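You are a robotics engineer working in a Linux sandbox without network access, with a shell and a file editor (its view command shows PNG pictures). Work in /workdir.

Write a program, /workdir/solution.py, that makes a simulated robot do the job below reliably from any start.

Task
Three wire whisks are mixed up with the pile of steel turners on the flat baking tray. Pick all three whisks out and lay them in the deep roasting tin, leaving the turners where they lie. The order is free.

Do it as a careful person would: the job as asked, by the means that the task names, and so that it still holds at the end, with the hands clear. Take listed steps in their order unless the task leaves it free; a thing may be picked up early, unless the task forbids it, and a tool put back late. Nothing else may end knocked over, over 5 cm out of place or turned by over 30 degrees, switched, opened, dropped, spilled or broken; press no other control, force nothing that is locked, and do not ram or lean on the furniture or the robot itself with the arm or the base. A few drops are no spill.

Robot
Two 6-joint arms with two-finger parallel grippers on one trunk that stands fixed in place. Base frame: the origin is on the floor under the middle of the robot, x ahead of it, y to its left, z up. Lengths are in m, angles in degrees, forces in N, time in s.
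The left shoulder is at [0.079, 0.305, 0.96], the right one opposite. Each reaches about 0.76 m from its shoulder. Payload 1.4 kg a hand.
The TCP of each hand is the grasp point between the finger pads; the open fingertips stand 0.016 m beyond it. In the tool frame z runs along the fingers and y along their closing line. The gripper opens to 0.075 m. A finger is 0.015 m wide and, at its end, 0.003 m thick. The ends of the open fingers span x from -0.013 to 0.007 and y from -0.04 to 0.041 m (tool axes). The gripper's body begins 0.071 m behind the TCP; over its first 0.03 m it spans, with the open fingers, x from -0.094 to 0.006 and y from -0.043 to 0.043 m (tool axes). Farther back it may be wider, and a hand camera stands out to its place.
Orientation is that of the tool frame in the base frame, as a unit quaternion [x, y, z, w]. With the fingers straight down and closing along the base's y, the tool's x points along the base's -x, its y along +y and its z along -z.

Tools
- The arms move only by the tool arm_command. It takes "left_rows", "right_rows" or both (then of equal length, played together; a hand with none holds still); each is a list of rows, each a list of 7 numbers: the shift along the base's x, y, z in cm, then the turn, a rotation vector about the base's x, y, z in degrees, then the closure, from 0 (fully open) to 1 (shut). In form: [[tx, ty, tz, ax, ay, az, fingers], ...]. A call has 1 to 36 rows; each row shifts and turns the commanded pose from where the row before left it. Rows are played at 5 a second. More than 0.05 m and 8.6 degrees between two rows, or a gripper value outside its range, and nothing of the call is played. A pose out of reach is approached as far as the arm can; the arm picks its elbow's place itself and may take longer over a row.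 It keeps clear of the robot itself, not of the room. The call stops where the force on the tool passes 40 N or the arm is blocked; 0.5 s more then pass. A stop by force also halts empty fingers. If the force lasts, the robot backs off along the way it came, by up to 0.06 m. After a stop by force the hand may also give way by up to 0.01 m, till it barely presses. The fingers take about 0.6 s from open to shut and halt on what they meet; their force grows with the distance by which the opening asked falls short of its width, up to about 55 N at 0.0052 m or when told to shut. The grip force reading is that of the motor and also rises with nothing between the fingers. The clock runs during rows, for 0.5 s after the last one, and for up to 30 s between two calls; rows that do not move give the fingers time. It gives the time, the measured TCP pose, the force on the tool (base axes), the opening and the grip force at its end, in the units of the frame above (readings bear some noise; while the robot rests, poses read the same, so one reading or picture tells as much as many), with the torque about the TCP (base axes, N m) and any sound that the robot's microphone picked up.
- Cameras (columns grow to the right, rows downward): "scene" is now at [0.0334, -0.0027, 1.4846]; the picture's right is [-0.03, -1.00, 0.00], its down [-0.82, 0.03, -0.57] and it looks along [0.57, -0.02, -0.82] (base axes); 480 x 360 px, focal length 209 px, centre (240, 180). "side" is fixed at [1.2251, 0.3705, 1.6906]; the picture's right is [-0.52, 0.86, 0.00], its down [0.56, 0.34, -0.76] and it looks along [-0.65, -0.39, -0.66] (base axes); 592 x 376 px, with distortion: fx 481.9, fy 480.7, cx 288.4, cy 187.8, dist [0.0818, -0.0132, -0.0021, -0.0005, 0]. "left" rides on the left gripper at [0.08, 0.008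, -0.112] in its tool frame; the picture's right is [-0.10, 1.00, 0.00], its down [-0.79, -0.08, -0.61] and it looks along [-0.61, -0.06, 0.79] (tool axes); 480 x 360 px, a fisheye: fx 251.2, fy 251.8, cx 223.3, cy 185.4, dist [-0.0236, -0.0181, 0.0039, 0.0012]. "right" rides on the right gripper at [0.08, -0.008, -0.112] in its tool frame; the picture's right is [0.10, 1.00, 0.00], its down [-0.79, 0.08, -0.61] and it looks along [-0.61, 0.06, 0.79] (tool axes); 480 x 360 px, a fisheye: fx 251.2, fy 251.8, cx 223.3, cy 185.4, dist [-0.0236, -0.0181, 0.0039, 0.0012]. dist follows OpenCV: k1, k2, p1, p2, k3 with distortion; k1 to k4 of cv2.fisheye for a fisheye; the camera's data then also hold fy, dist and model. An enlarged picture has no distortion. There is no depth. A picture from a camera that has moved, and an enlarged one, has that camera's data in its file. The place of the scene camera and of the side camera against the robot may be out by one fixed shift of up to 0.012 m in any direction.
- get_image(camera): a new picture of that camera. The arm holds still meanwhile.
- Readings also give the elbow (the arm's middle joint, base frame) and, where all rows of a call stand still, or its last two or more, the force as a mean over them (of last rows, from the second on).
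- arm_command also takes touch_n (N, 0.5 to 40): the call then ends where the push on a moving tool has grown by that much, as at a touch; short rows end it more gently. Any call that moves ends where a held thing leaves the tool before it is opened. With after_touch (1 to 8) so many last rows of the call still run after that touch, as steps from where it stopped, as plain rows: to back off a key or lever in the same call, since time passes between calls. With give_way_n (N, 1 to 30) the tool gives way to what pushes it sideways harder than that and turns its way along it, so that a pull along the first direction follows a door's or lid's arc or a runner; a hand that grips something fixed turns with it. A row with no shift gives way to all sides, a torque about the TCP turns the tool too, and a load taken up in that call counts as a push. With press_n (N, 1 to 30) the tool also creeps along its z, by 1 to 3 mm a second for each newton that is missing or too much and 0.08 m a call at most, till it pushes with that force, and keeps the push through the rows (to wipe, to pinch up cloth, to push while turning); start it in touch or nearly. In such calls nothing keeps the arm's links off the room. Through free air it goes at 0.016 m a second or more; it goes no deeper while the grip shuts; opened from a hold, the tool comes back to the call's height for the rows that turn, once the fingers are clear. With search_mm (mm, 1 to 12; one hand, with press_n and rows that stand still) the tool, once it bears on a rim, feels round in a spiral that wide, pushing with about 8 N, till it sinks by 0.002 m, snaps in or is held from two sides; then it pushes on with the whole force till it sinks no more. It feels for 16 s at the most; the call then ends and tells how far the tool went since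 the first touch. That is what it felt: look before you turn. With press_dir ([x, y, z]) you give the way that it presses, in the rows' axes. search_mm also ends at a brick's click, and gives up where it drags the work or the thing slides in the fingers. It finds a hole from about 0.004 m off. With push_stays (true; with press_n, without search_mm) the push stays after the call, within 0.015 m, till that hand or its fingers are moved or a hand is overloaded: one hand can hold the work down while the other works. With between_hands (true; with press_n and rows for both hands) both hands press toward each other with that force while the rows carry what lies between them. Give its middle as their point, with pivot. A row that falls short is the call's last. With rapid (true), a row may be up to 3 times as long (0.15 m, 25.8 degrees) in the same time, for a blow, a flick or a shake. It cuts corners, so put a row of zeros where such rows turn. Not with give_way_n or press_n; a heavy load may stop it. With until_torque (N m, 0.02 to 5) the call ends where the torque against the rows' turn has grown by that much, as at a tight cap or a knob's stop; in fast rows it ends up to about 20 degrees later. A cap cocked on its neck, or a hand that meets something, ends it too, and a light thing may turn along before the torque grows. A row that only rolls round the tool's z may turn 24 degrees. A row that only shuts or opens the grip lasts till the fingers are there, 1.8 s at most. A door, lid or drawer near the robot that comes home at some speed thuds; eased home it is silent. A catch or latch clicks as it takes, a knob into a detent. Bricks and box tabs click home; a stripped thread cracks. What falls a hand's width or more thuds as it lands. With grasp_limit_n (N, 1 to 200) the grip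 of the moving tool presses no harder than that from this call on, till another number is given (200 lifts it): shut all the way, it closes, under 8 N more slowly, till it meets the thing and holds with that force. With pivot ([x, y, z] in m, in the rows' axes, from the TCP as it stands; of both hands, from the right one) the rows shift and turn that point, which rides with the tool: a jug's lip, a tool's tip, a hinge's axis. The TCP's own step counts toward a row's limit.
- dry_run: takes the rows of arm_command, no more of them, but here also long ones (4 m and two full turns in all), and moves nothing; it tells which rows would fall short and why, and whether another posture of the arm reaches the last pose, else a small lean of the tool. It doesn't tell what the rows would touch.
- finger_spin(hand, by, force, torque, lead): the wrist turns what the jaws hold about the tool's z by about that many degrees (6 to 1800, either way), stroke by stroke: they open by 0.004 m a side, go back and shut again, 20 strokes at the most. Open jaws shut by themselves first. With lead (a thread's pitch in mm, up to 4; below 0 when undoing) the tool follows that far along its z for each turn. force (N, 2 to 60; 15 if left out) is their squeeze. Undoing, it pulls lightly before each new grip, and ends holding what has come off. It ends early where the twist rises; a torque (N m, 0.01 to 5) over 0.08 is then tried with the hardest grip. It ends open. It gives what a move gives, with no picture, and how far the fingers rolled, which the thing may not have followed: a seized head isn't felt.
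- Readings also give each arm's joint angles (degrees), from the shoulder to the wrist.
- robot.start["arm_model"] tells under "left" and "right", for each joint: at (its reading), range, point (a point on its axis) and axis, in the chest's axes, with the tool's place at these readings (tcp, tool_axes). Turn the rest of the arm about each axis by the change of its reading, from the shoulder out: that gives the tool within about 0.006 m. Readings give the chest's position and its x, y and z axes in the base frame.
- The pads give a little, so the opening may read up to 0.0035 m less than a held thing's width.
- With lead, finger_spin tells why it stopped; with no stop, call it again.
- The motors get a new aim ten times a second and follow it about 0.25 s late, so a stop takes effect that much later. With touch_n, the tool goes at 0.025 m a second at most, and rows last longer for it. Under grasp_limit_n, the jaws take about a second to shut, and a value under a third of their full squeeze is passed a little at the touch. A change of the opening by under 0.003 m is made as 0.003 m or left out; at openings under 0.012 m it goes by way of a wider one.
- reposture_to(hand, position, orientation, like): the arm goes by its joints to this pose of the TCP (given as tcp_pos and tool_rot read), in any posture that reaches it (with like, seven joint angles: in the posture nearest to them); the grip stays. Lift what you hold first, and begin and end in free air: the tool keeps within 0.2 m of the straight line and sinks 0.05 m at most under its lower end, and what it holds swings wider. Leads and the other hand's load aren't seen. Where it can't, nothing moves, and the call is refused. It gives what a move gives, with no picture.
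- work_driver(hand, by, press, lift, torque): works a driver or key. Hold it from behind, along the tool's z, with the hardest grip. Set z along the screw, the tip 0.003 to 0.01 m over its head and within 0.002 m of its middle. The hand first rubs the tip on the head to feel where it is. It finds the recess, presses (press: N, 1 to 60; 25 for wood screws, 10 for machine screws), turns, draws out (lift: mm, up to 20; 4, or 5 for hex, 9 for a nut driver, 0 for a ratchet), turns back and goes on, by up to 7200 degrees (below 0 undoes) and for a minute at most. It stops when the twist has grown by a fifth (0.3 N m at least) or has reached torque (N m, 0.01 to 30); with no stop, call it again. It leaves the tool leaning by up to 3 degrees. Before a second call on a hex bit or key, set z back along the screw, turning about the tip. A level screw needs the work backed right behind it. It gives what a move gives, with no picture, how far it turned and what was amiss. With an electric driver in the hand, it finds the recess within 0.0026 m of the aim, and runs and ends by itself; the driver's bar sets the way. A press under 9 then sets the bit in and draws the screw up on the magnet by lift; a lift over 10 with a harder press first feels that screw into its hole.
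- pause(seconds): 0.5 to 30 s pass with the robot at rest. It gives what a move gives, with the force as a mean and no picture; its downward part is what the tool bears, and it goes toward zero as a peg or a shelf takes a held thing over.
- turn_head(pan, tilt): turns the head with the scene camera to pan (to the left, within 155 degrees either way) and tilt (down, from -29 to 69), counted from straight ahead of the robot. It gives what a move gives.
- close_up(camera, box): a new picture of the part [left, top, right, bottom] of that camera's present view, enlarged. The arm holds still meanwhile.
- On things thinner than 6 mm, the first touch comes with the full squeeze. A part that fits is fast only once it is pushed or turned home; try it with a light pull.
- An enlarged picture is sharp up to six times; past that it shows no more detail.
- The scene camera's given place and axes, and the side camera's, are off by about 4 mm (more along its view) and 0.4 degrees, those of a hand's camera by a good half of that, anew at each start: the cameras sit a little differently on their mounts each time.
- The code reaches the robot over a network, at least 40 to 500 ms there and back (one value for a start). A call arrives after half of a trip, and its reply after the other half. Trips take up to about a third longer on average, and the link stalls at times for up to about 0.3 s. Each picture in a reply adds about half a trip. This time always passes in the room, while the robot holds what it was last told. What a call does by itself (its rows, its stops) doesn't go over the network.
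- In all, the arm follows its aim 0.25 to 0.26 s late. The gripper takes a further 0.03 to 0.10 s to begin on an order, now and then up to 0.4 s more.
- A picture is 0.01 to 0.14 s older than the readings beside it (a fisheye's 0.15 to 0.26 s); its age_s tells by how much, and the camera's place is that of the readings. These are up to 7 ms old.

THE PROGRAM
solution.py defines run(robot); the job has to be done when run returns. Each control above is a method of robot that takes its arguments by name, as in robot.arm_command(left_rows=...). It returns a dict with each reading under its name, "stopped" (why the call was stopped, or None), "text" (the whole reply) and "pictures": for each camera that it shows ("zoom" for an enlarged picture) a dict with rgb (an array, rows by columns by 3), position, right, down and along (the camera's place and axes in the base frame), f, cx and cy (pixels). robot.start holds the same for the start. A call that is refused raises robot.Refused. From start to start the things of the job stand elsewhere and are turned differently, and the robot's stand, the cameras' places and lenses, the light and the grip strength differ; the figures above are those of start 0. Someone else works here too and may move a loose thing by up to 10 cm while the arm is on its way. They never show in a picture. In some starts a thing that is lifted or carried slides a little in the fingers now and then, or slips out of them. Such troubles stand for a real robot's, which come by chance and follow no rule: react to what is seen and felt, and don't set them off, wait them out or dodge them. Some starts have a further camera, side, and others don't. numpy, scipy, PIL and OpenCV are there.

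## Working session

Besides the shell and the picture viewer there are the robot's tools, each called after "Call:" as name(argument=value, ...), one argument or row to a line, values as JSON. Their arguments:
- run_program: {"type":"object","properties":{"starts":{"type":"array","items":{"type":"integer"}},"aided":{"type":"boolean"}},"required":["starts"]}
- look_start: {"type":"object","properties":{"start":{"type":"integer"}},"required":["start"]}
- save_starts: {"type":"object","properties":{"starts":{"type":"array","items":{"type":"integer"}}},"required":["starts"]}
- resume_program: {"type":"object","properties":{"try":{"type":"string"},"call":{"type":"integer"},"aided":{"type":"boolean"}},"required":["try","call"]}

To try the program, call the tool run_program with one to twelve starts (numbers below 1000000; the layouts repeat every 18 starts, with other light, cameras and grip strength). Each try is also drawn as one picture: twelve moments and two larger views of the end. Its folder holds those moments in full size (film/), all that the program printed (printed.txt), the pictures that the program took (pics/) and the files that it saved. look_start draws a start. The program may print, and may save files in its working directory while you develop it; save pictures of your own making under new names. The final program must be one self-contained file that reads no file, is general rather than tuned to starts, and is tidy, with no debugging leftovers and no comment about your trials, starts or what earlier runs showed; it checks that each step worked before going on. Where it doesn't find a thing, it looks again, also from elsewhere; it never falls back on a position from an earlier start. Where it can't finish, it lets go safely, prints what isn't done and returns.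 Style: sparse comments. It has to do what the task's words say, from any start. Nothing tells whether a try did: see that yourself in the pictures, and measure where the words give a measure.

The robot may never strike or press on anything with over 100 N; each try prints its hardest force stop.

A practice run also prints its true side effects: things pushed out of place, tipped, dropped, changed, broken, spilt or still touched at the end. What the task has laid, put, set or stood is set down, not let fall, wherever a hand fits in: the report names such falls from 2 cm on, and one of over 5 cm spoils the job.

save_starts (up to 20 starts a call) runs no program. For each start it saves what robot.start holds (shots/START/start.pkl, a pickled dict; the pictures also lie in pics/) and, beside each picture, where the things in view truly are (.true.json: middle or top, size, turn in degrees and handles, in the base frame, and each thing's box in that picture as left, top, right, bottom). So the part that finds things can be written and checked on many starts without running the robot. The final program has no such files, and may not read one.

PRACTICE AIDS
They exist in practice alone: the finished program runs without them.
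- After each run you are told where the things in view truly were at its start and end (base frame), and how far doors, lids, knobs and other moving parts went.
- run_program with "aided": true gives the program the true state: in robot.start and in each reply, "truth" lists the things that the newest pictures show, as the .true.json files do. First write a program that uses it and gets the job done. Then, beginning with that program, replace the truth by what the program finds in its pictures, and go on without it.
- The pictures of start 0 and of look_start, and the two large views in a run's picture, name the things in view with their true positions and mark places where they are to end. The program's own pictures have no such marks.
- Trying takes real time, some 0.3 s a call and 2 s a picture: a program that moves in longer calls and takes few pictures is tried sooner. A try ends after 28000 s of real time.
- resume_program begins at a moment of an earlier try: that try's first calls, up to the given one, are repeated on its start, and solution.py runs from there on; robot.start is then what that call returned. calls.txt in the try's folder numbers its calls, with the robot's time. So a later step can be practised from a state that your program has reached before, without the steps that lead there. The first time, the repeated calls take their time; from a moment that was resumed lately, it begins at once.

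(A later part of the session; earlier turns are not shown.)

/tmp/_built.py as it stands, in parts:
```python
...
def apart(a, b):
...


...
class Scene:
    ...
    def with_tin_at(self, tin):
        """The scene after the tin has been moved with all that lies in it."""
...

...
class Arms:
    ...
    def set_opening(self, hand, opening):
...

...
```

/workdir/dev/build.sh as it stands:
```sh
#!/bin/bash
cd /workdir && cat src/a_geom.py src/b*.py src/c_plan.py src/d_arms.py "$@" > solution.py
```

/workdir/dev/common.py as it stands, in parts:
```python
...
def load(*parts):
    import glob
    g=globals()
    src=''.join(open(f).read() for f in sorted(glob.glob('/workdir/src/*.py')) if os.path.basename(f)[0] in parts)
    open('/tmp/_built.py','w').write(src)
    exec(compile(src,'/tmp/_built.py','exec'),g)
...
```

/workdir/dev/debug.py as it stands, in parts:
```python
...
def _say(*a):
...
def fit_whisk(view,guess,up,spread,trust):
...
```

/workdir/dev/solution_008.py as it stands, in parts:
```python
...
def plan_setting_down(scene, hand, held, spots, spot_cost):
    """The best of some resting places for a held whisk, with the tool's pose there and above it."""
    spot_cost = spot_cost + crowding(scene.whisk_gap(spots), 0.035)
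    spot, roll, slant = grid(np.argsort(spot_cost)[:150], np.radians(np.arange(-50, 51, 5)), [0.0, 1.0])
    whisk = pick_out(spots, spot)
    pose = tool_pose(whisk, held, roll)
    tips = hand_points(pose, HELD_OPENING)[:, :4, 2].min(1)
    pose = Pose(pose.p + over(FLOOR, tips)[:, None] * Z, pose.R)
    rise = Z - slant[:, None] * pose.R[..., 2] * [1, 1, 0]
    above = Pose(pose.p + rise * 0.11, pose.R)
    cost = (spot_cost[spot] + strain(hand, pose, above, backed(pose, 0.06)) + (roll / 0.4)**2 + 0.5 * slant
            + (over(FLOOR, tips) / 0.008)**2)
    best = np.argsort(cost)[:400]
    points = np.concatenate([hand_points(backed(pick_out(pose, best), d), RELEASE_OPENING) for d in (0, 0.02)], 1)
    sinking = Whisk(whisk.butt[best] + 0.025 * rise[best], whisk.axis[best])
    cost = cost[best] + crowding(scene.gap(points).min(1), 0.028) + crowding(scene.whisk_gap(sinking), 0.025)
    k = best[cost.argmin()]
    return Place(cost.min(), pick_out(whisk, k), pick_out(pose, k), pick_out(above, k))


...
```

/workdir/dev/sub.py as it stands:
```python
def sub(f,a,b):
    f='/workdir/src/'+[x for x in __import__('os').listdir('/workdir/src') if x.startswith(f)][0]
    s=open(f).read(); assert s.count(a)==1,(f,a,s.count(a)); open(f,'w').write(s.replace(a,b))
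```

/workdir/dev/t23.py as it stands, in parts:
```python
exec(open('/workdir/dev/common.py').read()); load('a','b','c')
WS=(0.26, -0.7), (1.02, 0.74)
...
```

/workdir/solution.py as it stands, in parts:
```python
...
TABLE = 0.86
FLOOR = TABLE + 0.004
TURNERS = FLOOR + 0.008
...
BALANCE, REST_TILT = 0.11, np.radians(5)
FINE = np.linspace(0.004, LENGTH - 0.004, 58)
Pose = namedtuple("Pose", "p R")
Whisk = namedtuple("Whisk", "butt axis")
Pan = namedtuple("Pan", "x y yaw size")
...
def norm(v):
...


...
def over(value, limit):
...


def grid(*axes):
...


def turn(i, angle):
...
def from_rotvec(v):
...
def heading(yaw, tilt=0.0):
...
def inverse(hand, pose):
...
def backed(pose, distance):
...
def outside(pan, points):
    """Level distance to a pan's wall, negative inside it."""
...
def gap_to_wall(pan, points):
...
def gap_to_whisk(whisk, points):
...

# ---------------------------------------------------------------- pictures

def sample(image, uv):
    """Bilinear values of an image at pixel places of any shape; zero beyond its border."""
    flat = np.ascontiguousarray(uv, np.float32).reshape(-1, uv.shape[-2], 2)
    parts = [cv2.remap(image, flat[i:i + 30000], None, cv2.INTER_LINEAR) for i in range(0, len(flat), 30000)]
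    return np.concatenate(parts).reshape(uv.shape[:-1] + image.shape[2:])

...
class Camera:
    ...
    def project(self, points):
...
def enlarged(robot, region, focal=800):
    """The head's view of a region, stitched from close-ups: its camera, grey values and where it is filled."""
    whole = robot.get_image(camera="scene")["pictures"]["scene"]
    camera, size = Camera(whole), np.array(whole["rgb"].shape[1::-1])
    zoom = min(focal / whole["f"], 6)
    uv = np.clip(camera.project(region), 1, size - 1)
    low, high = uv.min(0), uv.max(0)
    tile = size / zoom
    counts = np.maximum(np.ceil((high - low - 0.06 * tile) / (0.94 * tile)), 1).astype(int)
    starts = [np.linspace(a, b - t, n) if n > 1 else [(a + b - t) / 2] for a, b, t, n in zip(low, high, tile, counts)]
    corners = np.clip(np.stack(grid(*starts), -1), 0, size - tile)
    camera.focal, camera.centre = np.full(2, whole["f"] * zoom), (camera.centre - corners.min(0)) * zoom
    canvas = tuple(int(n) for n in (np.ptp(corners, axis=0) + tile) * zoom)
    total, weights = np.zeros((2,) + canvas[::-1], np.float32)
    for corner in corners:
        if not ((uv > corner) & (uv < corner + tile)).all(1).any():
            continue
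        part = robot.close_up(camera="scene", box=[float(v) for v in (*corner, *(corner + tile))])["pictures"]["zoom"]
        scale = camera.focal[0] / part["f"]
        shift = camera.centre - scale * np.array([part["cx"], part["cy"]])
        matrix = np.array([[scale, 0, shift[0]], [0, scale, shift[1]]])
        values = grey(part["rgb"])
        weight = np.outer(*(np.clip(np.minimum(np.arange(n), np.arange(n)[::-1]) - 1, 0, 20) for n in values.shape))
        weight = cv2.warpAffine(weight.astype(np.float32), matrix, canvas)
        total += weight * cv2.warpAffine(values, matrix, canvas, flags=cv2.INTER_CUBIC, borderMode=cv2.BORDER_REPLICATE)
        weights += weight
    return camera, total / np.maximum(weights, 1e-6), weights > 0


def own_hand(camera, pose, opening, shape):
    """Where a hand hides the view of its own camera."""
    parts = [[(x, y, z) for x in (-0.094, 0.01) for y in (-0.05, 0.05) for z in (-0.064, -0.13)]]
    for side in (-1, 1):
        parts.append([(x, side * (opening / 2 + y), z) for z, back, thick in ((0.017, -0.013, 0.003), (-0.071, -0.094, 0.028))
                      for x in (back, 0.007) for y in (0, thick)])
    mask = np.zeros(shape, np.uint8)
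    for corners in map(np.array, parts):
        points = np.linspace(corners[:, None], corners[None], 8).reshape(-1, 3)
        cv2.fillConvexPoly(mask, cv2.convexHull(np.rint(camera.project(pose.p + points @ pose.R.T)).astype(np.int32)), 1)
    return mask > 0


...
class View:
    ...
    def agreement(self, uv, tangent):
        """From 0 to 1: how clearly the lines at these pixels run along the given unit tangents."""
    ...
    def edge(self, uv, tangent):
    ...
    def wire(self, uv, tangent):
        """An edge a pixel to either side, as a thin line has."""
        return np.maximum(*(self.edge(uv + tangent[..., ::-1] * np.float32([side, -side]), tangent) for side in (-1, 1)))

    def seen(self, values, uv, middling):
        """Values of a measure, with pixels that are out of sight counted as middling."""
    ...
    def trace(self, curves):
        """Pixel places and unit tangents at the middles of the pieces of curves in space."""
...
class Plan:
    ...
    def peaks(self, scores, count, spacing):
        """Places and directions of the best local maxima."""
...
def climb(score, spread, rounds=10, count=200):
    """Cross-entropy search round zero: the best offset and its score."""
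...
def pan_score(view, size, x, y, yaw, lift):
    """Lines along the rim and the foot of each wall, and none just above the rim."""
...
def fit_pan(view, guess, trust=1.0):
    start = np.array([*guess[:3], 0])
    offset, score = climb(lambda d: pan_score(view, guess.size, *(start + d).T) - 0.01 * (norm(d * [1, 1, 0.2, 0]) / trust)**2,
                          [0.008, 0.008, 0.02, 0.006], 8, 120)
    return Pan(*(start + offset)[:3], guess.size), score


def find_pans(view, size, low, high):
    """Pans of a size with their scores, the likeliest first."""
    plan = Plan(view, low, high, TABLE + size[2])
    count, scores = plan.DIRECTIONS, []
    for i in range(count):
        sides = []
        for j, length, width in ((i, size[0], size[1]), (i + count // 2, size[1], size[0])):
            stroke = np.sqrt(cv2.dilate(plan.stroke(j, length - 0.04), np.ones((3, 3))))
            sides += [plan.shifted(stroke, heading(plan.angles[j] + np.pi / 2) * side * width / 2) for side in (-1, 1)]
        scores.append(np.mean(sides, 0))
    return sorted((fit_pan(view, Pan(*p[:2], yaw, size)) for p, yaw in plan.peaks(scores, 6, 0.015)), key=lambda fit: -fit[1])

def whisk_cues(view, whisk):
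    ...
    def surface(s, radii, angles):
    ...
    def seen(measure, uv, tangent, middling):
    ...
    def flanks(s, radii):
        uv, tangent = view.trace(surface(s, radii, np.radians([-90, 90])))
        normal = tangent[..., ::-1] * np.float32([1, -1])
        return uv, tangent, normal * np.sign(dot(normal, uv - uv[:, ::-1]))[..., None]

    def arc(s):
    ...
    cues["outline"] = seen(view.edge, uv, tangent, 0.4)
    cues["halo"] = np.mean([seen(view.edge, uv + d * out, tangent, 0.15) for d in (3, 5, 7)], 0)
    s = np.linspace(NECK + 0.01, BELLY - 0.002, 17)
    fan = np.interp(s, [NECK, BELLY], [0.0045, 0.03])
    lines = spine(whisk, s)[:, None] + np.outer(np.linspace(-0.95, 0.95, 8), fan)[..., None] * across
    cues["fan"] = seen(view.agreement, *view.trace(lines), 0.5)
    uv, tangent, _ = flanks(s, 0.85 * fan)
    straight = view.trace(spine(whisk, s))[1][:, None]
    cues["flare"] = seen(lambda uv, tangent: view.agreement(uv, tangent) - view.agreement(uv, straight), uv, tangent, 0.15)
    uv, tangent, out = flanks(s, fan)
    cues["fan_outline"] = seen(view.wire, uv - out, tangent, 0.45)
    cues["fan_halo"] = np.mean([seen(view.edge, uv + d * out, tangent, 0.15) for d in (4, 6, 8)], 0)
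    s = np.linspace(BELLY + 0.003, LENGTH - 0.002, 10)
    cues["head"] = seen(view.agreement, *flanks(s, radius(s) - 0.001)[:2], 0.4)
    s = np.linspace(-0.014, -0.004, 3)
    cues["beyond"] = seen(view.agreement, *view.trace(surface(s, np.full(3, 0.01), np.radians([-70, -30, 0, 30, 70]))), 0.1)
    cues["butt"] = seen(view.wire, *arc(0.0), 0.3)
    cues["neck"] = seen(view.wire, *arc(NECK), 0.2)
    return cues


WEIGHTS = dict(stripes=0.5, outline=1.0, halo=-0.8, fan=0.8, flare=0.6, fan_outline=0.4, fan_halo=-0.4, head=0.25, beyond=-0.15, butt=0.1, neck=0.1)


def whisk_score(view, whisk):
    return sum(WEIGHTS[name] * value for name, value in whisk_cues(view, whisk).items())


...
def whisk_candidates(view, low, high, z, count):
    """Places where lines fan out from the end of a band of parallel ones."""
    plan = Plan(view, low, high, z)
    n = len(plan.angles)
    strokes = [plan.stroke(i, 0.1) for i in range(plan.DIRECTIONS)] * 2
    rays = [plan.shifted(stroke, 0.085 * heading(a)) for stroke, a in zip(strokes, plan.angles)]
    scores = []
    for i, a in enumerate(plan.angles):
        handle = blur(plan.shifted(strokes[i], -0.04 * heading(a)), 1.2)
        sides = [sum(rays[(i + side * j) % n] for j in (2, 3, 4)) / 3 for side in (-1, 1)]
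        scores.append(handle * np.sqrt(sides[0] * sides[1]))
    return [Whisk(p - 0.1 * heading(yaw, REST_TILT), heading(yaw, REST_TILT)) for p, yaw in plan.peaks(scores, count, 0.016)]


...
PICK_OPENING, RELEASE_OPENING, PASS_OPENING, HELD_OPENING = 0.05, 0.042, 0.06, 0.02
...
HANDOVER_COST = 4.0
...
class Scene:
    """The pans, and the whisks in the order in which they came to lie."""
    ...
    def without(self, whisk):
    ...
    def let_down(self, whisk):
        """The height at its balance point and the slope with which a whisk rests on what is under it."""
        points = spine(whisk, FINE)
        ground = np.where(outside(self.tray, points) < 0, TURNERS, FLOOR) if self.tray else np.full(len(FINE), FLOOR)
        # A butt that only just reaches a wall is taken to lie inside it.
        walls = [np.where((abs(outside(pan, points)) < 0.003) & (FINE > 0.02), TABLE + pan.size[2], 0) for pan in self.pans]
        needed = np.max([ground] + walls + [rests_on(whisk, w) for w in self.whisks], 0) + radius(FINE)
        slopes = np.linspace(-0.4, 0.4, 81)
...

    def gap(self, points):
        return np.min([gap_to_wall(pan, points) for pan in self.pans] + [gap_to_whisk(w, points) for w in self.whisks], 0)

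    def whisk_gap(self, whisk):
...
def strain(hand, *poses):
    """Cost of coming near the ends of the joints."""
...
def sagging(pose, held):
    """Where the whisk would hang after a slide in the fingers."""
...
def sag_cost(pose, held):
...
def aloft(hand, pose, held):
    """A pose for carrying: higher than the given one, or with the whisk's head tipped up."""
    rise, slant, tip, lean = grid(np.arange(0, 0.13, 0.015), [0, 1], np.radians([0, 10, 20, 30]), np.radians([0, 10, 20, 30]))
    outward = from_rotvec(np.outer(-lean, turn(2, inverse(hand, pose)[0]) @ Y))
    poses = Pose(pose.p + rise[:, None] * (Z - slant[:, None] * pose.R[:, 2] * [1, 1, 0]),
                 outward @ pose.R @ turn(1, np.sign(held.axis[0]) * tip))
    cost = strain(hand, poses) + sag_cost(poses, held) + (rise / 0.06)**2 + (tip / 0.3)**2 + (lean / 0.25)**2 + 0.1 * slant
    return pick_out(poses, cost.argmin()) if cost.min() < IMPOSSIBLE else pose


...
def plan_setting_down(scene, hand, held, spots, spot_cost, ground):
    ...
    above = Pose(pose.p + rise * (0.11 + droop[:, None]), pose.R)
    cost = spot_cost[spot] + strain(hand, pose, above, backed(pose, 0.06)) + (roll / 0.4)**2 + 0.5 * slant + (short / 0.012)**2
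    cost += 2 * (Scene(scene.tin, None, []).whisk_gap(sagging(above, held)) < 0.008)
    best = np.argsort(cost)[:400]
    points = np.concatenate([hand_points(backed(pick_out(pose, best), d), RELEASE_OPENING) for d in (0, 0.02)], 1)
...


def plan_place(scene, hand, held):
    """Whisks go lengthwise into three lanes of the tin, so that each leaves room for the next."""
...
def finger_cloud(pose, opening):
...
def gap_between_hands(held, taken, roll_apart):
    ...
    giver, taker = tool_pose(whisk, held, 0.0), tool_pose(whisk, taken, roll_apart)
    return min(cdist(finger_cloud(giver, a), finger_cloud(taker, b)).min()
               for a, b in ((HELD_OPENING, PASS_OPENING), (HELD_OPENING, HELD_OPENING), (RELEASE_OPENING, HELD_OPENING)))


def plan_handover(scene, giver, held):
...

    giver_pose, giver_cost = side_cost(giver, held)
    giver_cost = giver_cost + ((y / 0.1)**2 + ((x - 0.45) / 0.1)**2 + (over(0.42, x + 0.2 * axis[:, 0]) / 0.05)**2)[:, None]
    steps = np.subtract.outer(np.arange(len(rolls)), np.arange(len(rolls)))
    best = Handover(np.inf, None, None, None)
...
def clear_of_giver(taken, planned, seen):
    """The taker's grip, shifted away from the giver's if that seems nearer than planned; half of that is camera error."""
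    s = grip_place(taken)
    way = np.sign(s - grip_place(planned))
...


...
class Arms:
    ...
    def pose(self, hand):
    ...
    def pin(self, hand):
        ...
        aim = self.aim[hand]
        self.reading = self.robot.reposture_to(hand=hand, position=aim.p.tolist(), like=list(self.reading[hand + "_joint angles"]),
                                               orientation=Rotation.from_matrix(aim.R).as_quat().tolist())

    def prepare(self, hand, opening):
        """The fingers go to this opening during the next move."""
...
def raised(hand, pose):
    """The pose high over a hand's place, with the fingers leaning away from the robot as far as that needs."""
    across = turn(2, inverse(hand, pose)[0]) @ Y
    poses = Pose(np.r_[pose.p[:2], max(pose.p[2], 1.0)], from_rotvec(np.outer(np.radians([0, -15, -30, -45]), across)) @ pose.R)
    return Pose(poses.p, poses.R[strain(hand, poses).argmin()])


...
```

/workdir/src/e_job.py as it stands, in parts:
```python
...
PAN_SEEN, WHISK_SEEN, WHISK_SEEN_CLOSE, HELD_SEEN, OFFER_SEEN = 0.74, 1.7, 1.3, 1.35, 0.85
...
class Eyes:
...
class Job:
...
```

```bash
cd /workdir && cat src/e_job.py
```

```text
# ---------------------------------------------------------------- looking

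WORKSPACE = (0.26, -0.7), (1.02, 0.74)
HEAD_TURNS = (0, 52), (20, 48), (-20, 48)
LOOKOUTS = (0.42, 0.4), (0.55, 0.4), (0.55, 0.15), (0.42, 0.15)
PAN_SEEN, WHISK_SEEN, WHISK_SEEN_CLOSE, HELD_SEEN, OFFER_SEEN = 0.74, 1.7, 1.3, 1.35, 0.85


def patch(low, high):
    low, high = np.maximum(low, WORKSPACE[0]), np.minimum(high, WORKSPACE[1])
    return np.stack(grid(*np.linspace(low, high, 25).T, [FLOOR + 0.02]), -1)


class Eyes:
    def __init__(self, robot, arms):
        self.robot, self.arms = robot, arms
        self.overview = self.surveyed_tin = None

    def without_arms(self, camera, values, filled):
        arms = [whole_arm(camera, hand, self.arms.pose(hand), self.arms.opening(hand), values.shape) for hand in SIDE]
        return View(camera, values, filled & ~np.any(arms, 0))

    def from_hand(self, hand, region):
        whole = self.robot.get_image(camera=hand)["pictures"][hand]
        size = np.array(whole["rgb"].shape[1::-1])
        uv = np.clip(Camera(whole).project(region), size / 2 - 165, size / 2 + 165)
        box = np.clip([uv.min(0) - 15, uv.max(0) + 15], 0, size)
        picture = self.robot.close_up(camera=hand, box=box.ravel().tolist())["pictures"]["zoom"]
        camera, values = Camera(picture), grey(picture["rgb"])
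        return View(camera, values, ~own_hand(camera, self.arms.pose(hand), self.arms.opening(hand), values.shape))

    def close_look(self, hand, whisk):
        return self.from_hand(hand, spine(whisk, np.linspace(-0.025, LENGTH + 0.025, 12)))

    def views(self):
        """Views of the table: from the head, turned three ways, and then from each hand."""
        for pan, tilt in HEAD_TURNS:
            self.robot.turn_head(pan=pan, tilt=tilt)
            yield self.without_arms(*enlarged(self.robot, patch(*WORKSPACE)))
        for hand in SIDE:
            for spot in np.array(LOOKOUTS) * [1, SIDE[hand]]:
                self.arms.swing({hand: raised(hand, Pose(np.r_[spot, 1.06], turn(1, np.pi)))})
                yield self.from_hand(hand, patch(spot - [0.06, 0.18], spot + 0.18))
            self.arms.swing({hand: parked(hand)})

    def survey(self, before):
        """The pans and the whisks, from further views while something is missing."""
        tin, tray, found, views = None, None, [], []
        for view in self.views():
            views.append(view)
            tin = tin or next((pan for pan, score in find_pans(view, TIN_SIZE, *WORKSPACE) if score > PAN_SEEN), None)
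            if tin and not tray:
                tray = next((pan for pan, score in find_pans(view, TRAY_SIZE, *WORKSPACE)
                             if score > PAN_SEEN and outside(tin, np.array([pan.x, pan.y, 0])) > 0.08), None)
            fits = [fit_whisk(view, guess, Z, [0.012, 0.005, 0.004, 0.04, 0.06], [0.05, 0.03, 0.01, 0.2, 0.1])
                    for guess in before + whisk_candidates(view, *WORKSPACE, FLOOR + 0.026, 12)]
            fits = [fit for fit in fits if fit[1] > WHISK_SEEN and all(apart(fit[0], w) > 0.05 for w, _ in found)]
            found = (found + distinct(view.camera, fits, [whisk for whisk, _ in found]))[:WHISKS]
            if tin and len(found) == WHISKS and (tray or len(views) >= len(HEAD_TURNS)):
                break
        if len(views) > 1:
            self.robot.turn_head(pan=HEAD_TURNS[0][0], tilt=HEAD_TURNS[0][1])
            self.arms.swing({hand: parked(hand) for hand in SIDE})
        self.overview, self.surveyed_tin = views[0], tin

        def age(fit):
            return next((k for k, known in enumerate(before) if apart(known, fit[0]) < 0.04), WHISKS), fit[1]

        scene = Scene(tin, tray, [])
        for whisk, _ in sorted(found, key=age):
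            scene.whisks.append(laid_down(scene, views[0].camera, whisk))
        return scene

    def find_tin(self, tin):
        """The same tin while the part of it that the arms leave in sight shows as well as in the last survey."""
        low, high = np.array([tin.x, tin.y]) - 0.36, np.array([tin.x, tin.y]) + 0.36
        view = self.without_arms(*enlarged(self.robot, patch(low, high)))
        earlier = self.without_arms(self.overview.camera, self.overview.values, self.overview.filled)
        now = fit_pan(view, tin, 0.005)[1]
        if now > fit_pan(earlier, self.surveyed_tin, 0.005)[1] - 0.09:
            return tin
        return next((pan for pan, score in find_pans(view, TIN_SIZE, low, high) if score > now + 0.05
                     and np.hypot(pan.x - tin.x, pan.y - tin.y) < 0.13 and abs(np.cos(pan.yaw - tin.yaw)) > 0.75), tin)

    def find_lying(self, hand, under, expected, least_score):
        """The whisk below a hand, if it is still about where it was."""
        view, middle = self.close_look(hand, expected), along(expected, BALANCE)
        guesses = [expected] + whisk_candidates(view, middle[:2] - 0.3, middle[:2] + 0.3, middle[2], 5)
        fits = [fit_whisk(view, guess, Z, [0.012, 0.01, 0.001, 0.06, 0.04], [0.05, 0.05, 0.001, 0.3, 0.04]) for guess in guesses]
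        for whisk, score in distinct(view.camera, fits):
            if score > least_score and apart(whisk, expected) < 0.05:
                # Lengthwise this camera is the less exact one, so a small shift is mostly its own error.
                lengthwise, sideways, _ = (along(whisk, BALANCE) - middle) @ frame(whisk.axis, Z)
                small = abs(lengthwise) < 0.04 and abs(sideways) < 0.025
                return laid_down(under, view.camera, Whisk(along(whisk, -0.7 * lengthwise * small), whisk.axis))
        raise Setback("the whisk is not where it was")

    def centre_on(self, hand, expected, least_score):
        """A close look that corrects a lying whisk sideways only."""
        whisk, score = fit_whisk(self.close_look(hand, expected), expected, Z, [0.004, 0.006, 0.001, 0.03, 0.03],
                                 [0.01, 0.03, 0.001, 0.2, 0.04])
        across, middle = frame(expected.axis, Z)[:, 1], along(expected, BALANCE)
        sideways = dot(along(whisk, BALANCE) - middle, across)
        if score < least_score or abs(sideways) > 0.02:
            raise Setback("the whisk has moved")
        axis = unit(expected.axis + across * dot(whisk.axis, across))
        return Whisk(middle + across * sideways - BALANCE * axis, axis)

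    def find_held(self, hand, held, lying):
        """The same grip, unless the head sees that the whisk has swung between the fingers."""
        pose = self.arms.pose(hand)
        guesses = [in_base(pose, leaning(held, lean)) for lean in np.radians(np.arange(-48, 73, 12))]
        view = View(*enlarged(self.robot, np.concatenate([spine(guess, FINE) for guess in guesses])))
        fits = [fit_whisk(view, guess, pose.R[:, 1], [0.01, 0.007, 0.005, 0.08, 0.03], [0.02, 0.01, 0.006, 0.3, 0.04])
                for guess in guesses]
        # Neither a whisk that lies behind the hand nor one seen end-on counts.
        fits = distinct(view.camera, fits, lying)
        leans = [np.arcsin(in_tool(pose, whisk).axis[2]) for whisk, score in fits
                 if score > HELD_SEEN and abs(dot(whisk.axis, unit(pose.p - view.camera.position))) < 0.9]
        before = np.arcsin(held.axis[2])
        lean = min(leans, key=lambda lean: abs(lean - before), default=before)
        return leaning(held, min(lean, STEEPEST)) if abs(lean - before) > np.radians(12) else held

    def find_offered(self, hand, giver, expected):
        """The whisk in the other hand; it can only have shifted in the plane between that hand's fingers."""
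        view, normal = self.close_look(hand, expected), self.arms.pose(giver).R[:, 1]
        shifts = np.stack(grid([-0.015, 0, 0.015], [-0.016, 0, 0.016], [0]), -1) @ frame(expected.axis, normal).T
        fits = [fit_whisk(view, Whisk(expected.butt + shift, expected.axis), normal, [0.01, 0.008, 0.002, 0.1, 0.02],
                          [0.03, 0.015, 0.002, 0.3, 0.02]) for shift in shifts]
        fits = [fit for fit in fits if apart(fit[0], expected) < 0.045]
        return max(fits + [(expected, OFFER_SEEN)], key=lambda fit: fit[1])[0]


def laid_down(scene, camera, whisk):
    """A whisk moved along the camera's lines of sight to the height at which it must rest."""
    places = np.array([0.02, BALANCE, 0.2])
    rays = spine(whisk, places) - camera.position
    for _ in range(2):
        height, slope = scene.let_down(whisk)
        near, middle, far = camera.position + rays * ((height + slope * (places - BALANCE) - camera.position[2]) / rays[:, 2])[:, None]
        whisk = Whisk(middle - BALANCE * unit(far - near), unit(far - near))
    return whisk


# ---------------------------------------------------------------- the job

ROUNDS = 12
HANDLE_WIDTH = (0.011, 0.028)


class Job:
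    def __init__(self, robot):
        self.robot = robot
        self.arms = Arms(robot)
        self.eyes = Eyes(robot, self.arms)
        self.scene = Scene(None, None, [])
        self.held = dict.fromkeys(SIDE)
        self.laid = 0
        self.failures = []

    def holding(self, hand):
        return self.held[hand] is not None and self.arms.opening(hand) > 0.004

    def check_grip(self, hand):
        if not self.holding(hand):
            raise Setback("the whisk has slipped out")

    def grip_unchanged(self, hand):
        self.check_grip(hand)
        before = self.held[hand]
        self.held[hand] = self.eyes.find_held(hand, before, self.scene.whisks)
        return self.held[hand] is before

    def obstacles(self, hand):
        """The other hand with its load."""
        other = OTHER[hand]
        load = [spine(in_base(self.arms.pose(other), self.held[other]), SPINE)] if self.holding(other) else []
        return np.concatenate([self.arms.points(other)] + load)

    def route(self, hand, goal):
        held = self.held[hand] if self.holding(hand) else None
        if held is not None:
            self.arms.move(hand, aloft(hand, self.arms.aim[hand], held))
        path = plan_route(self.scene, hand, self.arms.aim[hand], goal, held, self.obstacles(hand))
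        self.arms.follow({hand: path}, 1.0 if held is None else 0.8)

    def clear_the_view(self):
        arms = self.arms
        arms.follow({hand: arms.line(hand, raised(hand, aim)) for hand, aim in arms.aim.items()})
        arms.swing({hand: parked(hand) for hand in SIDE})

    def look(self):
        if not all(alike(self.arms.aim[hand], parked(hand), 0.03, 10) for hand in SIDE):
            self.clear_the_view()
        self.scene = self.eyes.survey(self.scene.whisks)

    def choose(self, whisks):
        """The easiest pick among whisks that no other lies on."""
        picks = []
        for whisk in whisks:
            covered = any(rests_on(later, whisk).any() for later in self.scene.split(whisk)[1])
            for hand in SIDE:
                pick = plan_pick(self.scene, whisk, hand, self.failures)
                if pick.cost < IMPOSSIBLE:
                    picks.append((pick.cost + 30 * covered + min(plan_place(self.scene.without(whisk), hand, pick.held).cost, HANDOVER_COST + 3), pick))
        return min(picks, key=lambda entry: entry[0])[1] if picks else None

    def hover(self, pick, least_score):
        """Bring the hand over a whisk and plan the grip again from what its camera sees."""
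        hand = pick.hand
        self.arms.prepare(hand, PICK_OPENING)
        for _ in range(3):
            above = backed(pick.pose, APPROACH)
            lookout = Pose(above.p + 0.02 * pick.held.axis[0] * -pick.pose.R[:, 0], above.R)
            self.route(hand, lookout if joint_slack(inverse(hand, lookout)) > 3 else above)
            whisk = self.eyes.find_lying(hand, self.scene.split(pick.whisk)[0], pick.whisk, least_score)
            self.scene.whisks = [whisk if w is pick.whisk else w for w in self.scene.whisks]
            last, pick = pick, plan_pick(self.scene, whisk, hand, self.failures)
            if pick.cost >= IMPOSSIBLE:
                break
            if apart(whisk, last.whisk) < 0.025:
                pose = tool_pose(whisk, last.held, last.roll)
                return last._replace(whisk=whisk, pose=pose) if strain(hand, pose) < IMPOSSIBLE else pick
        raise Setback("there is no good grip on the whisk")

    def close_on_handle(self, hand, pose):
        """Grip at a pose, and a little deeper while the fingers meet nothing."""
        arms, opening = self.arms, self.arms.opening(hand)
        for deeper in (0, 0.008, 0.016):
            arms.reach(hand, backed(pose, -deeper), 2)
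            arms.set_opening(hand, 0)
            width = arms.opening(hand)
            if HANDLE_WIDTH[0] < width < HANDLE_WIDTH[1]:
                return
            arms.set_opening(hand, opening)
            if width >= HANDLE_WIDTH[1]:
                break
        raise Setback("the fingers did not close on the handle")

    def take_up(self, pick):
        arms, hand = self.arms, pick.hand
        # A whisk that the head finds again after a failed try is there, however poorly the hand sees it.
        least_score = WHISK_SEEN_CLOSE - 0.2 * sum(gap_to_whisk(pick.whisk, failed.p) < 0.015 for failed in self.failures)
        self.failures.append(pick.pose)
        pick = self.hover(pick, least_score)
        arms.move(hand, arms.corrected(hand, backed(pick.pose, 0.045)))
        pose = tool_pose(self.eyes.centre_on(hand, pick.whisk, least_score), pick.held, pick.roll)
        self.close_on_handle(hand, pose)
        self.held[hand], self.scene = pick.held, self.scene.without(pick.whisk)
        arms.move(hand, plan_lift(hand, pose))
        self.check_grip(hand)
        self.failures.pop()

    def hand_over(self, giver, handover):
        arms, taker = self.arms, OTHER[giver]
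        whisk = in_base(arms.pose(giver), self.held[giver])
        arms.prepare(taker, PASS_OPENING)
        self.route(taker, backed(tool_pose(whisk, handover.taken, handover.roll), 0.08))
        for distance in (0.045, 0):
            self.check_grip(giver)
            whisk = self.eyes.find_offered(taker, giver, whisk)
            taken = clear_of_giver(handover.taken, self.held[giver], in_tool(arms.pose(giver), whisk))
            pose = tool_pose(whisk, taken, handover.roll)
            arms.reach(taker, backed(pose, distance), 1)
        self.close_on_handle(taker, pose)
        self.held[taker] = taken
        self.withdraw(giver)
        self.check_grip(taker)

    def withdraw(self, hand):
        """Open a hand that bears nothing, draw it back and park it."""
        arms = self.arms
        self.held[hand] = None
        if arms.opening(hand) < RELEASE_OPENING - 0.003:
            arms.set_opening(hand, RELEASE_OPENING)
        if norm(arms.aim[hand].p - parked(hand).p) < 0.03:
            return
        ways = [backed(arms.aim[hand], distance) for distance in (0.08, 0.06, 0.04, 0.02)]
        back = next((way for way in ways if joint_slack(inverse(hand, way)) > 2), None)
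        if back:
            arms.move(hand, back)
        self.route(hand, parked(hand))
        arms.pin(hand)

    def set_down(self, hand, place):
        arms = self.arms
        arms.move(hand, Pose(place.pose.p + 0.03 * unit(place.above.p - place.pose.p), place.pose.R))
        self.check_grip(hand)
        arms.reach(hand, place.pose, 1)
        self.check_grip(hand)
        if arms.pose(hand).p[2] > place.pose.p[2] + 0.02:
            arms.move(hand, place.above)
            raise Setback("something is in the way of the whisk")
        arms.ease(hand)
        self.held[hand] = None
        self.laid += self.scene.in_tin(place.whisk)
        self.scene.whisks.append(place.whisk)
        arms.set_opening(hand, RELEASE_OPENING)

    def tin_unmoved(self):
        tin = self.eyes.find_tin(self.scene.tin)
        if tin is self.scene.tin:
            return True
        self.scene = self.scene.with_tin_at(tin)
        return False

    def deliver(self, hand):
        """Lay the whisk in the tin, by way of the other hand where that is much easier."""
        passed = False
        for _ in range(7):
            place = plan_place(self.scene, hand, self.held[hand])
            awkward = place.cost >= (IMPOSSIBLE if passed else HANDOVER_COST + 2)
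            handover = plan_handover(self.scene, hand, self.held[hand]) if awkward else None
            if handover and handover.cost + HANDOVER_COST < min(place.cost, IMPOSSIBLE):
                self.route(hand, handover.giver_pose)
                if self.grip_unchanged(hand):
                    self.hand_over(hand, handover)
                    hand, passed = OTHER[hand], True
            elif place.cost < IMPOSSIBLE:
                self.route(hand, place.above)
                if self.tin_unmoved():
                    self.set_down(hand, place)
                    return self.withdraw(hand)
            else:
                break
        raise Setback("there is no way to bring the whisk to the tin")

    def carry_to(self, hand, place):
        self.route(hand, place.above)
        self.set_down(hand, place)

    def put_away(self, hand):
        """Set down a whisk that cannot be delivered: in the tin, on the tray, or at worst on what is under it."""
        plans = [plan_place] + [plan_put_back] * bool(self.scene.tray)
        for place in sorted((plan(self.scene, hand, self.held[hand]) for plan in plans), key=lambda place: place.cost) * 2:
            if self.holding(hand) and place.cost < IMPOSSIBLE:
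                self.attempt(self.carry_to, hand, place)
        if self.holding(hand):
            aim = self.arms.aim[hand]
            self.arms.move(hand, Pose(np.r_[aim.p[:2], TURNERS + 0.008], aim.R), 0.3, touch_n=18)

    def recover(self):
        """Bring both hands back empty, without letting a whisk fall."""
        bearer = next((hand for hand in SIDE if self.holding(hand)), None)
        for hand in sorted(SIDE, key=lambda hand: hand == bearer):
            if hand == bearer:
                self.attempt(self.put_away, hand)
            any(self.attempt(self.withdraw, hand) for _ in range(3))

    def attempt(self, step, *arguments):
        try:
            step(*arguments)
            return True
        except (Setback, self.robot.Refused) as setback:
            print(f"Setback: {setback}.")
            return False

    def transfer(self, pick):
        self.take_up(pick)
        self.deliver(pick.hand)

    def run(self):
        for round_ in range(ROUNDS + 1):
            if not any(self.attempt(self.look) for _ in range(3)):
                print("Not done: the table could not be looked over, so whisks may be left on the tray.")
                return
            if not self.scene.tin:
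                print("Not done: the roasting tin was not found.")
                return
            inside = [whisk for whisk in self.scene.whisks if self.scene.in_tin(whisk)]
            self.laid = min(self.laid, len(inside))
            # A whisk that fell into the tin is taken up again and laid properly.
            todo = [whisk for whisk in self.scene.whisks if not self.scene.in_tin(whisk)] + inside[self.laid:]
            pick = self.choose(todo) if round_ < ROUNDS else None
            if pick is None:
                break
            if not self.attempt(self.transfer, pick):
                self.recover()
        if len(inside) == WHISKS:
            print("Done: all three whisks lie in the tin.")
        else:
            print(f"Not done: {WHISKS - len(inside)} of the whisks not seen in the tin.")


def run(robot):
    Job(robot).run()
```

```bash
cd /workdir && cp -r src src_019_pre && cat > /tmp/tidy.py <<'EOF'
import sys; sys.path.insert(0,'/workdir/dev')
from sub import sub
sub('b1','''        total += weight * cv2.warpAffine(values, matrix, canvas, flags=cv2.INTER_CUBIC, borderMode=cv2.BORDER_REPLICATE)
''','''        total += weight * cv2.warpAffine(values, matrix, canvas, flags=cv2.INTER_CUBIC, borderMode=cv2.BORDER_REPLICATE)
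''')
sub('b1','''    for side in (-1, 1):
        parts.append([(x, side * (opening / 2 + y), z) for z, back, thick in ((0.017, -0.013, 0.003), (-0.071, -0.094, 0.028))
                      for x in (back, 0.007) for y in (0, thick)])
''','''    sections = (0.017, -0.013, 0.003), (-0.071, -0.094, 0.028)
    for side in (-1, 1):
        parts.append([(x, side * (opening / 2 + y), z) for z, back, thick in sections
                      for x in (back, 0.007) for y in (0, thick)])
''')
sub('b1','''        cv2.fillConvexPoly(mask, cv2.convexHull(np.rint(camera.project(pose.p + points @ pose.R.T)).astype(np.int32)), 1)
''','''        pixels = np.rint(camera.project(pose.p + points @ pose.R.T)).astype(np.int32)
        cv2.fillConvexPoly(mask, cv2.convexHull(pixels), 1)
''')
sub('b2','''        return np.maximum(*(self.edge(uv + tangent[..., ::-1] * np.float32([side, -side]), tangent) for side in (-1, 1)))
''','''        normal = tangent[..., ::-1] * np.float32([1, -1])
        return np.maximum(self.edge(uv - normal, tangent), self.edge(uv + normal, tangent))
''')
sub('b2','''    offset, score = climb(lambda d: pan_score(view, guess.size, *(start + d).T) - 0.01 * (norm(d * [1, 1, 0.2, 0]) / trust)**2,
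                          [0.008, 0.008, 0.02, 0.006], 8, 120)
''','''
    def merit(d):
        return pan_score(view, guess.size, *(start + d).T) - 0.01 * (norm(d * [1, 1, 0.2, 0]) / trust)**2

    offset, score = climb(merit, [0.008, 0.008, 0.02, 0.006], 8, 120)
''')
sub('b2','''    return sorted((fit_pan(view, Pan(*p[:2], yaw, size)) for p, yaw in plan.peaks(scores, 6, 0.015)), key=lambda fit: -fit[1])
''','''    fits = [fit_pan(view, Pan(*p[:2], yaw, size)) for p, yaw in plan.peaks(scores, 6, 0.015)]
    return sorted(fits, key=lambda fit: -fit[1])
''')
sub('b3','''    cues["flare"] = seen(lambda uv, tangent: view.agreement(uv, tangent) - view.agreement(uv, straight), uv, tangent, 0.15)
''','''    cues["flare"] = seen(lambda uv, way: view.agreement(uv, way) - view.agreement(uv, straight), uv, tangent, 0.15)
''')
sub('b3','''    cues["beyond"] = seen(view.agreement, *view.trace(surface(s, np.full(3, 0.01), np.radians([-70, -30, 0, 30, 70]))), 0.1)
''','''    lines = surface(s, np.full(3, 0.01), np.radians([-70, -30, 0, 30, 70]))
    cues["beyond"] = seen(view.agreement, *view.trace(lines), 0.1)
''')
sub('b3','''WEIGHTS = dict(stripes=0.5, outline=1.0, halo=-0.8, fan=0.8, flare=0.6, fan_outline=0.4, fan_halo=-0.4, head=0.25, beyond=-0.15, butt=0.1, neck=0.1)


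''','')
sub('b3','sum(WEIGHTS[name] * value','sum(CUE_WEIGHTS[name] * value')
sub('a','''# ---------------------------------------------------------------- pictures
''','') if False else None
sub('b1','''# ---------------------------------------------------------------- pictures

''','''# ---------------------------------------------------------------- pictures

CUE_WEIGHTS = dict(stripes=0.5, outline=1.0, halo=-0.8, fan=0.8, flare=0.6, fan_outline=0.4, fan_halo=-0.4,
                   head=0.25, beyond=-0.15, butt=0.1, neck=0.1)


''')
sub('b3','''    return [Whisk(p - 0.1 * heading(yaw, REST_TILT), heading(yaw, REST_TILT)) for p, yaw in plan.peaks(scores, count, 0.016)]
''','''    peaks = [(neck, heading(yaw, REST_TILT)) for neck, yaw in plan.peaks(scores, count, 0.016)]
    return [Whisk(neck - 0.1 * axis, axis) for neck, axis in peaks]
''')
sub('c','''        ground = np.where(outside(self.tray, points) < 0, TURNERS, FLOOR) if self.tray else np.full(len(FINE), FLOOR)
        # A butt that only just reaches a wall is taken to lie inside it.
        walls = [np.where((abs(outside(pan, points)) < 0.003) & (FINE > 0.02), TABLE + pan.size[2], 0) for pan in self.pans]
''','''        ground = np.where(outside(self.tray, points) < 0, TURNERS, FLOOR) if self.tray else np.full(len(FINE), FLOOR)
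        # A butt that only just reaches a wall is taken to lie inside it.
        walls = [(TABLE + pan.size[2]) * (abs(outside(pan, points)) < 0.003) * (FINE > 0.02) for pan in self.pans]
''')
sub('c','''        return np.min([gap_to_wall(pan, points) for pan in self.pans] + [gap_to_whisk(w, points) for w in self.whisks], 0)
''','''        walls = [gap_to_wall(pan, points) for pan in self.pans]
        return np.min(walls + [gap_to_whisk(w, points) for w in self.whisks], 0)
''')
sub('c','''    rise, slant, tip, lean = grid(np.arange(0, 0.13, 0.015), [0, 1], np.radians([0, 10, 20, 30]), np.radians([0, 10, 20, 30]))
''','''    angles = np.radians([0, 10, 20, 30])
    rise, slant, tip, lean = grid(np.arange(0, 0.13, 0.015), [0, 1], angles, angles)
''')
sub('c','''    cost = strain(hand, poses) + sag_cost(poses, held) + (rise / 0.06)**2 + (tip / 0.3)**2 + (lean / 0.25)**2 + 0.1 * slant
''','''    cost = (strain(hand, poses) + sag_cost(poses, held) + (rise / 0.06)**2 + (tip / 0.3)**2 + (lean / 0.25)**2
            + 0.1 * slant)
''')
sub('c','''    cost = spot_cost[spot] + strain(hand, pose, above, backed(pose, 0.06)) + (roll / 0.4)**2 + 0.5 * slant + (short / 0.012)**2
    cost += 2 * (Scene(scene.tin, None, []).whisk_gap(sagging(above, held)) < 0.008)
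''','''    cost = (spot_cost[spot] + strain(hand, pose, above, backed(pose, 0.06)) + (roll / 0.4)**2 + 0.5 * slant
            + (short / 0.012)**2 + 2 * (Scene(scene.tin, None, []).whisk_gap(sagging(above, held)) < 0.008))
''')
sub('c','''    return min(cdist(finger_cloud(giver, a), finger_cloud(taker, b)).min()
               for a, b in ((HELD_OPENING, PASS_OPENING), (HELD_OPENING, HELD_OPENING), (RELEASE_OPENING, HELD_OPENING)))
''','''    stages = (HELD_OPENING, PASS_OPENING), (HELD_OPENING, HELD_OPENING), (RELEASE_OPENING, HELD_OPENING)
    return min(cdist(finger_cloud(giver, a), finger_cloud(taker, b)).min() for a, b in stages)
''')
sub('c','''    giver_cost = giver_cost + ((y / 0.1)**2 + ((x - 0.45) / 0.1)**2 + (over(0.42, x + 0.2 * axis[:, 0]) / 0.05)**2)[:, None]
''','''    giver_cost += ((y / 0.1)**2 + ((x - 0.45) / 0.1)**2 + (over(0.42, x + 0.2 * axis[:, 0]) / 0.05)**2)[:, None]
''')
sub('c','''    """The taker's grip, shifted away from the giver's if that seems nearer than planned; half of that is camera error."""
''','''    """The taker's grip, shifted away where the giver's seems nearer than planned; half of that is camera error."""
''')
sub('d','''        self.reading = self.robot.reposture_to(hand=hand, position=aim.p.tolist(), like=list(self.reading[hand + "_joint angles"]),
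                                               orientation=Rotation.from_matrix(aim.R).as_quat().tolist())
''','''        self.reading = self.robot.reposture_to(hand=hand, position=aim.p.tolist(),
                                               orientation=Rotation.from_matrix(aim.R).as_quat().tolist(),
                                               like=list(self.reading[hand + "_joint angles"]))
''')
sub('d','''    across = turn(2, inverse(hand, pose)[0]) @ Y
    poses = Pose(np.r_[pose.p[:2], max(pose.p[2], 1.0)], from_rotvec(np.outer(np.radians([0, -15, -30, -45]), across)) @ pose.R)
''','''    leans = np.outer(np.radians([0, -15, -30, -45]), turn(2, inverse(hand, pose)[0]) @ Y)
    poses = Pose(np.r_[pose.p[:2], max(pose.p[2], 1.0)], from_rotvec(leans) @ pose.R)
''')
sub('e','''        fits = [fit_whisk(view, guess, Z, [0.012, 0.01, 0.001, 0.06, 0.04], [0.05, 0.05, 0.001, 0.3, 0.04]) for guess in guesses]
''','''        fits = [fit_whisk(view, guess, Z, [0.012, 0.01, 0.001, 0.06, 0.04], [0.05, 0.05, 0.001, 0.3, 0.04])
                for guess in guesses]
''')
sub('e','''        near, middle, far = camera.position + rays * ((height + slope * (places - BALANCE) - camera.position[2]) / rays[:, 2])[:, None]
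''','''        drops = height + slope * (places - BALANCE) - camera.position[2]
        near, middle, far = camera.position + rays * (drops / rays[:, 2])[:, None]
''')
sub('e','''                    picks.append((pick.cost + 30 * covered + min(plan_place(self.scene.without(whisk), hand, pick.held).cost, HANDOVER_COST + 3), pick))
''','''                    place = plan_place(self.scene.without(whisk), hand, pick.held)
                    picks.append((pick.cost + 30 * covered + min(place.cost, HANDOVER_COST + 3), pick))
''')
sub('e','''        least_score = WHISK_SEEN_CLOSE - 0.2 * sum(gap_to_whisk(pick.whisk, failed.p) < 0.015 for failed in self.failures)
''','''        tries = sum(gap_to_whisk(pick.whisk, failed.p) < 0.015 for failed in self.failures)
        least_score = WHISK_SEEN_CLOSE - 0.2 * tries
''')
sub('e','''        for place in sorted((plan(self.scene, hand, self.held[hand]) for plan in plans), key=lambda place: place.cost) * 2:
''','''        places = sorted((plan(self.scene, hand, self.held[hand]) for plan in plans), key=lambda place: place.cost)
        for place in places * 2:
''')
import glob
for f in sorted(glob.glob('/workdir/src/*.py')):
    s=open(f).read().strip('\n')+'\n'
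    if not f.endswith('e_job.py'): s+='\n\n'
    open(f,'w').write(s)
EOF
python /tmp/tidy.py && dev/build.sh src/e_job.py && awk 'length>120{print FILENAME": "FNR": "length}' solution.py; python -m pyflakes solution.py; python -m pycodestyle --max-line-length=120 solution.py | head; grep -n WEIGHTS dev/*.py | head; python -c "import solution"; cat dev/debug.py dev/recorder.py
```

```text
dev/solution_008.py:469:WEIGHTS = dict(stripes=0.5, outline=1.0, halo=-0.8, fan=0.8, flare=0.6, fan_outline=0.4, fan_halo=-0.4, head=0.25, beyond=-0.15, butt=0.1, neck=0.1)
dev/solution_008.py:473:    return sum(WEIGHTS[name] * value for name, value in whisk_cues(view, whisk).items())
import pickle,time,traceback
_LOG=dict(fits=[],events=[])
_ctx=dict(view=None,n=0,job=None)
def _say(*a):
    j=_ctx['job']; _LOG['events'].append('t%.0f c%d '%(j.arms.reading['t'],j.robot.n)+' '.join(str(x) for x in a))
def _w(w): return '(%.3f %.3f %.3f y%.0f t%.0f)'%(*along(w,.146),np.degrees(np.arctan2(w.axis[1],w.axis[0])),np.degrees(np.arcsin(w.axis[2])))
def _truth(j,near=None):
    T=j.robot.log[-1]['truth'] if j.robot.log else None
    if not T: return ''
    W=[t for t in T if t['name']=='whisk']
    if near is not None and W: W=[min(W,key=lambda t:norm(np.array(t['centre'])-along(near,.146)))]
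    return 'TRUE '+' '.join('(%.3f %.3f %.3f y%.0f t%.0f)'%(*t['centre'],t['yaw'],t['tilt']) for t in W)
_fw=fit_whisk
def fit_whisk(view,guess,up,spread,trust):
    _ctx['view']=view; r=_fw(view,guess,up,spread,trust); _LOG['fits'].append((len(_ctx['job'].robot.log)-1,tuple(guess),tuple(r[0]),r[1])); return r
def _wrap(cls,name,after):
    f=getattr(cls,name)
    def g(self,*a,**k):
        n0=len(_LOG['fits']); _ctx['job'].robot.guess=a[1] if name=='find_held' else None; _ctx['job'].robot.tag=name if cls is Eyes else _ctx['job'].robot.tag
        try: r=f(self,*a,**k)
        except Setback as e:
            _say(name,'RAISED',e,[round(float(x[3]),2) for x in _LOG['fits'][n0:]]); raise
        after(self,r,[x for x in _LOG['fits'][n0:]],*a); return r
    setattr(cls,name,g)
def _sc(F,k=4): return [round(float(s),2) for w,s in distinct(_ctx['view'].camera,[(Whisk(*f[2]),f[3]) for f in F])[:k]]
_wrap(Eyes,'survey',lambda s,r,F,*a:_say('survey tin',r.tin and np.round(r.tin[:3],3),'tray',r.tray and np.round(r.tray[:3],3),*map(_w,r.whisks),_sc(F,5),_truth(_ctx['job'])))
_wrap(Eyes,'find_tin',lambda s,r,F,t:_say('tin','same' if r is t else np.round(r[:3],3)))
_wrap(Eyes,'find_held',lambda s,r,F,h,held,*a:_say('swing',h,'%.0f'%np.degrees(np.arcsin(r.axis[2])-np.arcsin(held.axis[2])),_sc(F),'believed',_w(in_base(s.arms.pose(h),held)),'fit',_w(Whisk(*max(F,key=lambda f:f[3])[2])),_truth(_ctx['job'],in_base(s.arms.pose(h),held))))
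_wrap(Eyes,'find_lying',lambda s,r,F,h,u,e,*a:_say('lying',h,_w(r),'d%.0f'%(1000*apart(r,e)),_sc(F),_truth(_ctx['job'],r)))
_wrap(Eyes,'centre_on',lambda s,r,F,h,e,*a:_say('centre',_w(r),'d%.0f'%(1000*apart(r,e)),_sc(F)))
_wrap(Eyes,'find_offered',lambda s,r,F,h,g,e:_say('offered',_w(r),'exp',_w(e),'s%.3f'%grip_place(in_tool(s.arms.pose(g),r)),_sc(F),_truth(_ctx['job'],r)))
_wrap(Arms,'reach',lambda s,r,F,h,g,*a:_say('reach',h,((s.pose(h).p-g.p)*1000).round(0),'lag',((s.pose(h).p-s.aim[h].p)*1000).round(0),'F',s.reading[h+'_wrist_force']))
_wrap(Arms,'set_opening',lambda s,r,F,h,o:_say('grip',h,o,s.opening(h),'F',s.reading[h+'_wrist_force']))
_wrap(Job,'choose',lambda s,r,F,W:_say('choose',r and (r.hand,round(float(r.cost),1),_w(r.whisk),'s%.3f'%grip_place(r.held),'ax',r.held.axis.round(2).tolist(),'roll%.0f'%np.degrees(r.roll))))
def _inhand(s,h,tag):
    if s.holding(h): _say(tag,h,'w',s.arms.opening(h),'believed',_w(in_base(s.arms.pose(h),s.held[h])))
_wrap(Job,'route',lambda s,r,F,h,g:_inhand(s,h,'routed'))
_wrap(Job,'set_down',lambda s,r,F,h,p:_say('set down',h,'cost%.1f'%p.cost,_w(p.whisk)))
_wrap(Job,'hand_over',lambda s,r,F,h,p:_say('handed over cost%.1f'%p.cost,'taken s%.3f'%grip_place(p.taken),p.taken.axis.round(2),'roll%.0f'%np.degrees(p.roll)))
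_wrap(Job,'recover',lambda s,r,F:_say('recovered'))
_att=Job.attempt
def _attempt(self,step,*a):
    ok=_att(self,step,*a)
    if not ok: _say('FAILED',step.__name__,self.arms.reading['stopped'])
    return ok
Job.attempt=_attempt
def run(robot):
    rec=Recorder(robot); _ctx['job']=j=Job(rec)
    try: j.run()
    finally:
        rec.save(); pickle.dump(_LOG,open('fits.pkl','wb')); open('events.txt','w').write('\n'.join(_LOG['events'])+'\n')
import pickle
class Recorder:
    def __init__(s,robot):
        s._r=robot; s.start=robot.start; s.Refused=robot.Refused; s.log=[]; s.tag=''; s.guess=None; s.n=0; s.state=None; s.moves=[]
    def __getattr__(s,name):
        f=getattr(s._r,name)
        def call(**kw):
            r=f(**kw); s.n+=1
            if 'left_tcp_pos' in r: s.state={k:v for k,v in r.items() if k not in('pictures','truth')}; s.moves.append((s.n,name,kw,s.state,r.get('truth')))
            for cam,pic in r.get('pictures',{}).items():
                s.log.append(dict(n=s.n,tag=s.tag,cam=kw.get('camera',cam),box=kw.get('box'),zoom=cam=='zoom',pic={k:v for k,v in pic.items() if k!='rgb'},truth=r.get('truth'),state=s.state,guess=None if s.guess is None else tuple(s.guess)))
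            return r
        return call
    def save(s): pickle.dump(dict(pics=s.log,moves=s.moves,start_truth=s.start.get('truth')),open('log.pkl','wb'))
python3.13: No module named pyflakes
python3.13: No module named pycodestyle
```

```bash
cd /workdir && cat > dev/chaos.py <<'EOF'
# dev only: spoil the program's beliefs to exercise its rarely used paths
MODE=__MODE__
_survey=Eyes.survey
_state=dict(n=0)
if MODE=='blind':
    _distinct=distinct
    def distinct(camera,fits,known=()):
        r=_distinct(camera,fits,known)
        if camera.position[2]>1.4 and _state['n']==1 and _state.get('in'):
            if 'hide' not in _state: _state['hide']=r[0][0]
            r=[f for f in r if apart(f[0],_state['hide'])>0.06]
        return r
def survey(self,before):
    _state['n']+=1; _state['in']=True
    s=_survey(self,before); _state['in']=False
    rng=np.random.default_rng(int(abs(self.arms.reading['t']*1000))%1000+_state['n'])
    d=heading(rng.uniform(0,7))*rng.uniform(0.04,0.1)
    if MODE=='shift' and _state['n']==1:
        s.whisks=[Whisk(w.butt+d,w.axis) for w in s.whisks]; _say('CHAOS whisks',d.round(3))
    if MODE=='shift' and _state['n'] in (2,4):
        s=s.with_tin_at(s.tin._replace(x=s.tin.x+d[0],y=s.tin.y+d[1])); _say('CHAOS tin',d.round(3))
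    return s
Eyes.survey=survey
if MODE=='drop':
    _ho=Job.hand_over
    def hand_over(self,giver,handover):
        if not _state.get('dropped'):
            _state['dropped']=True; self.arms.set_opening(giver,0.04); self.arms.set_opening(giver,0); _say('CHAOS drop')
        _ho(self,giver,handover)
    Job.hand_over=hand_over
EOF
sed "s/__MODE__/'blind'/" dev/chaos.py > /tmp/chaos.py && dev/build.sh src/e_job.py dev/recorder.py dev/debug.py /tmp/chaos.py && python -c "import solution" && ls runs | tail -5
```

```text
018_start91
019_start0
019_start1
019_start12
019_start7
```

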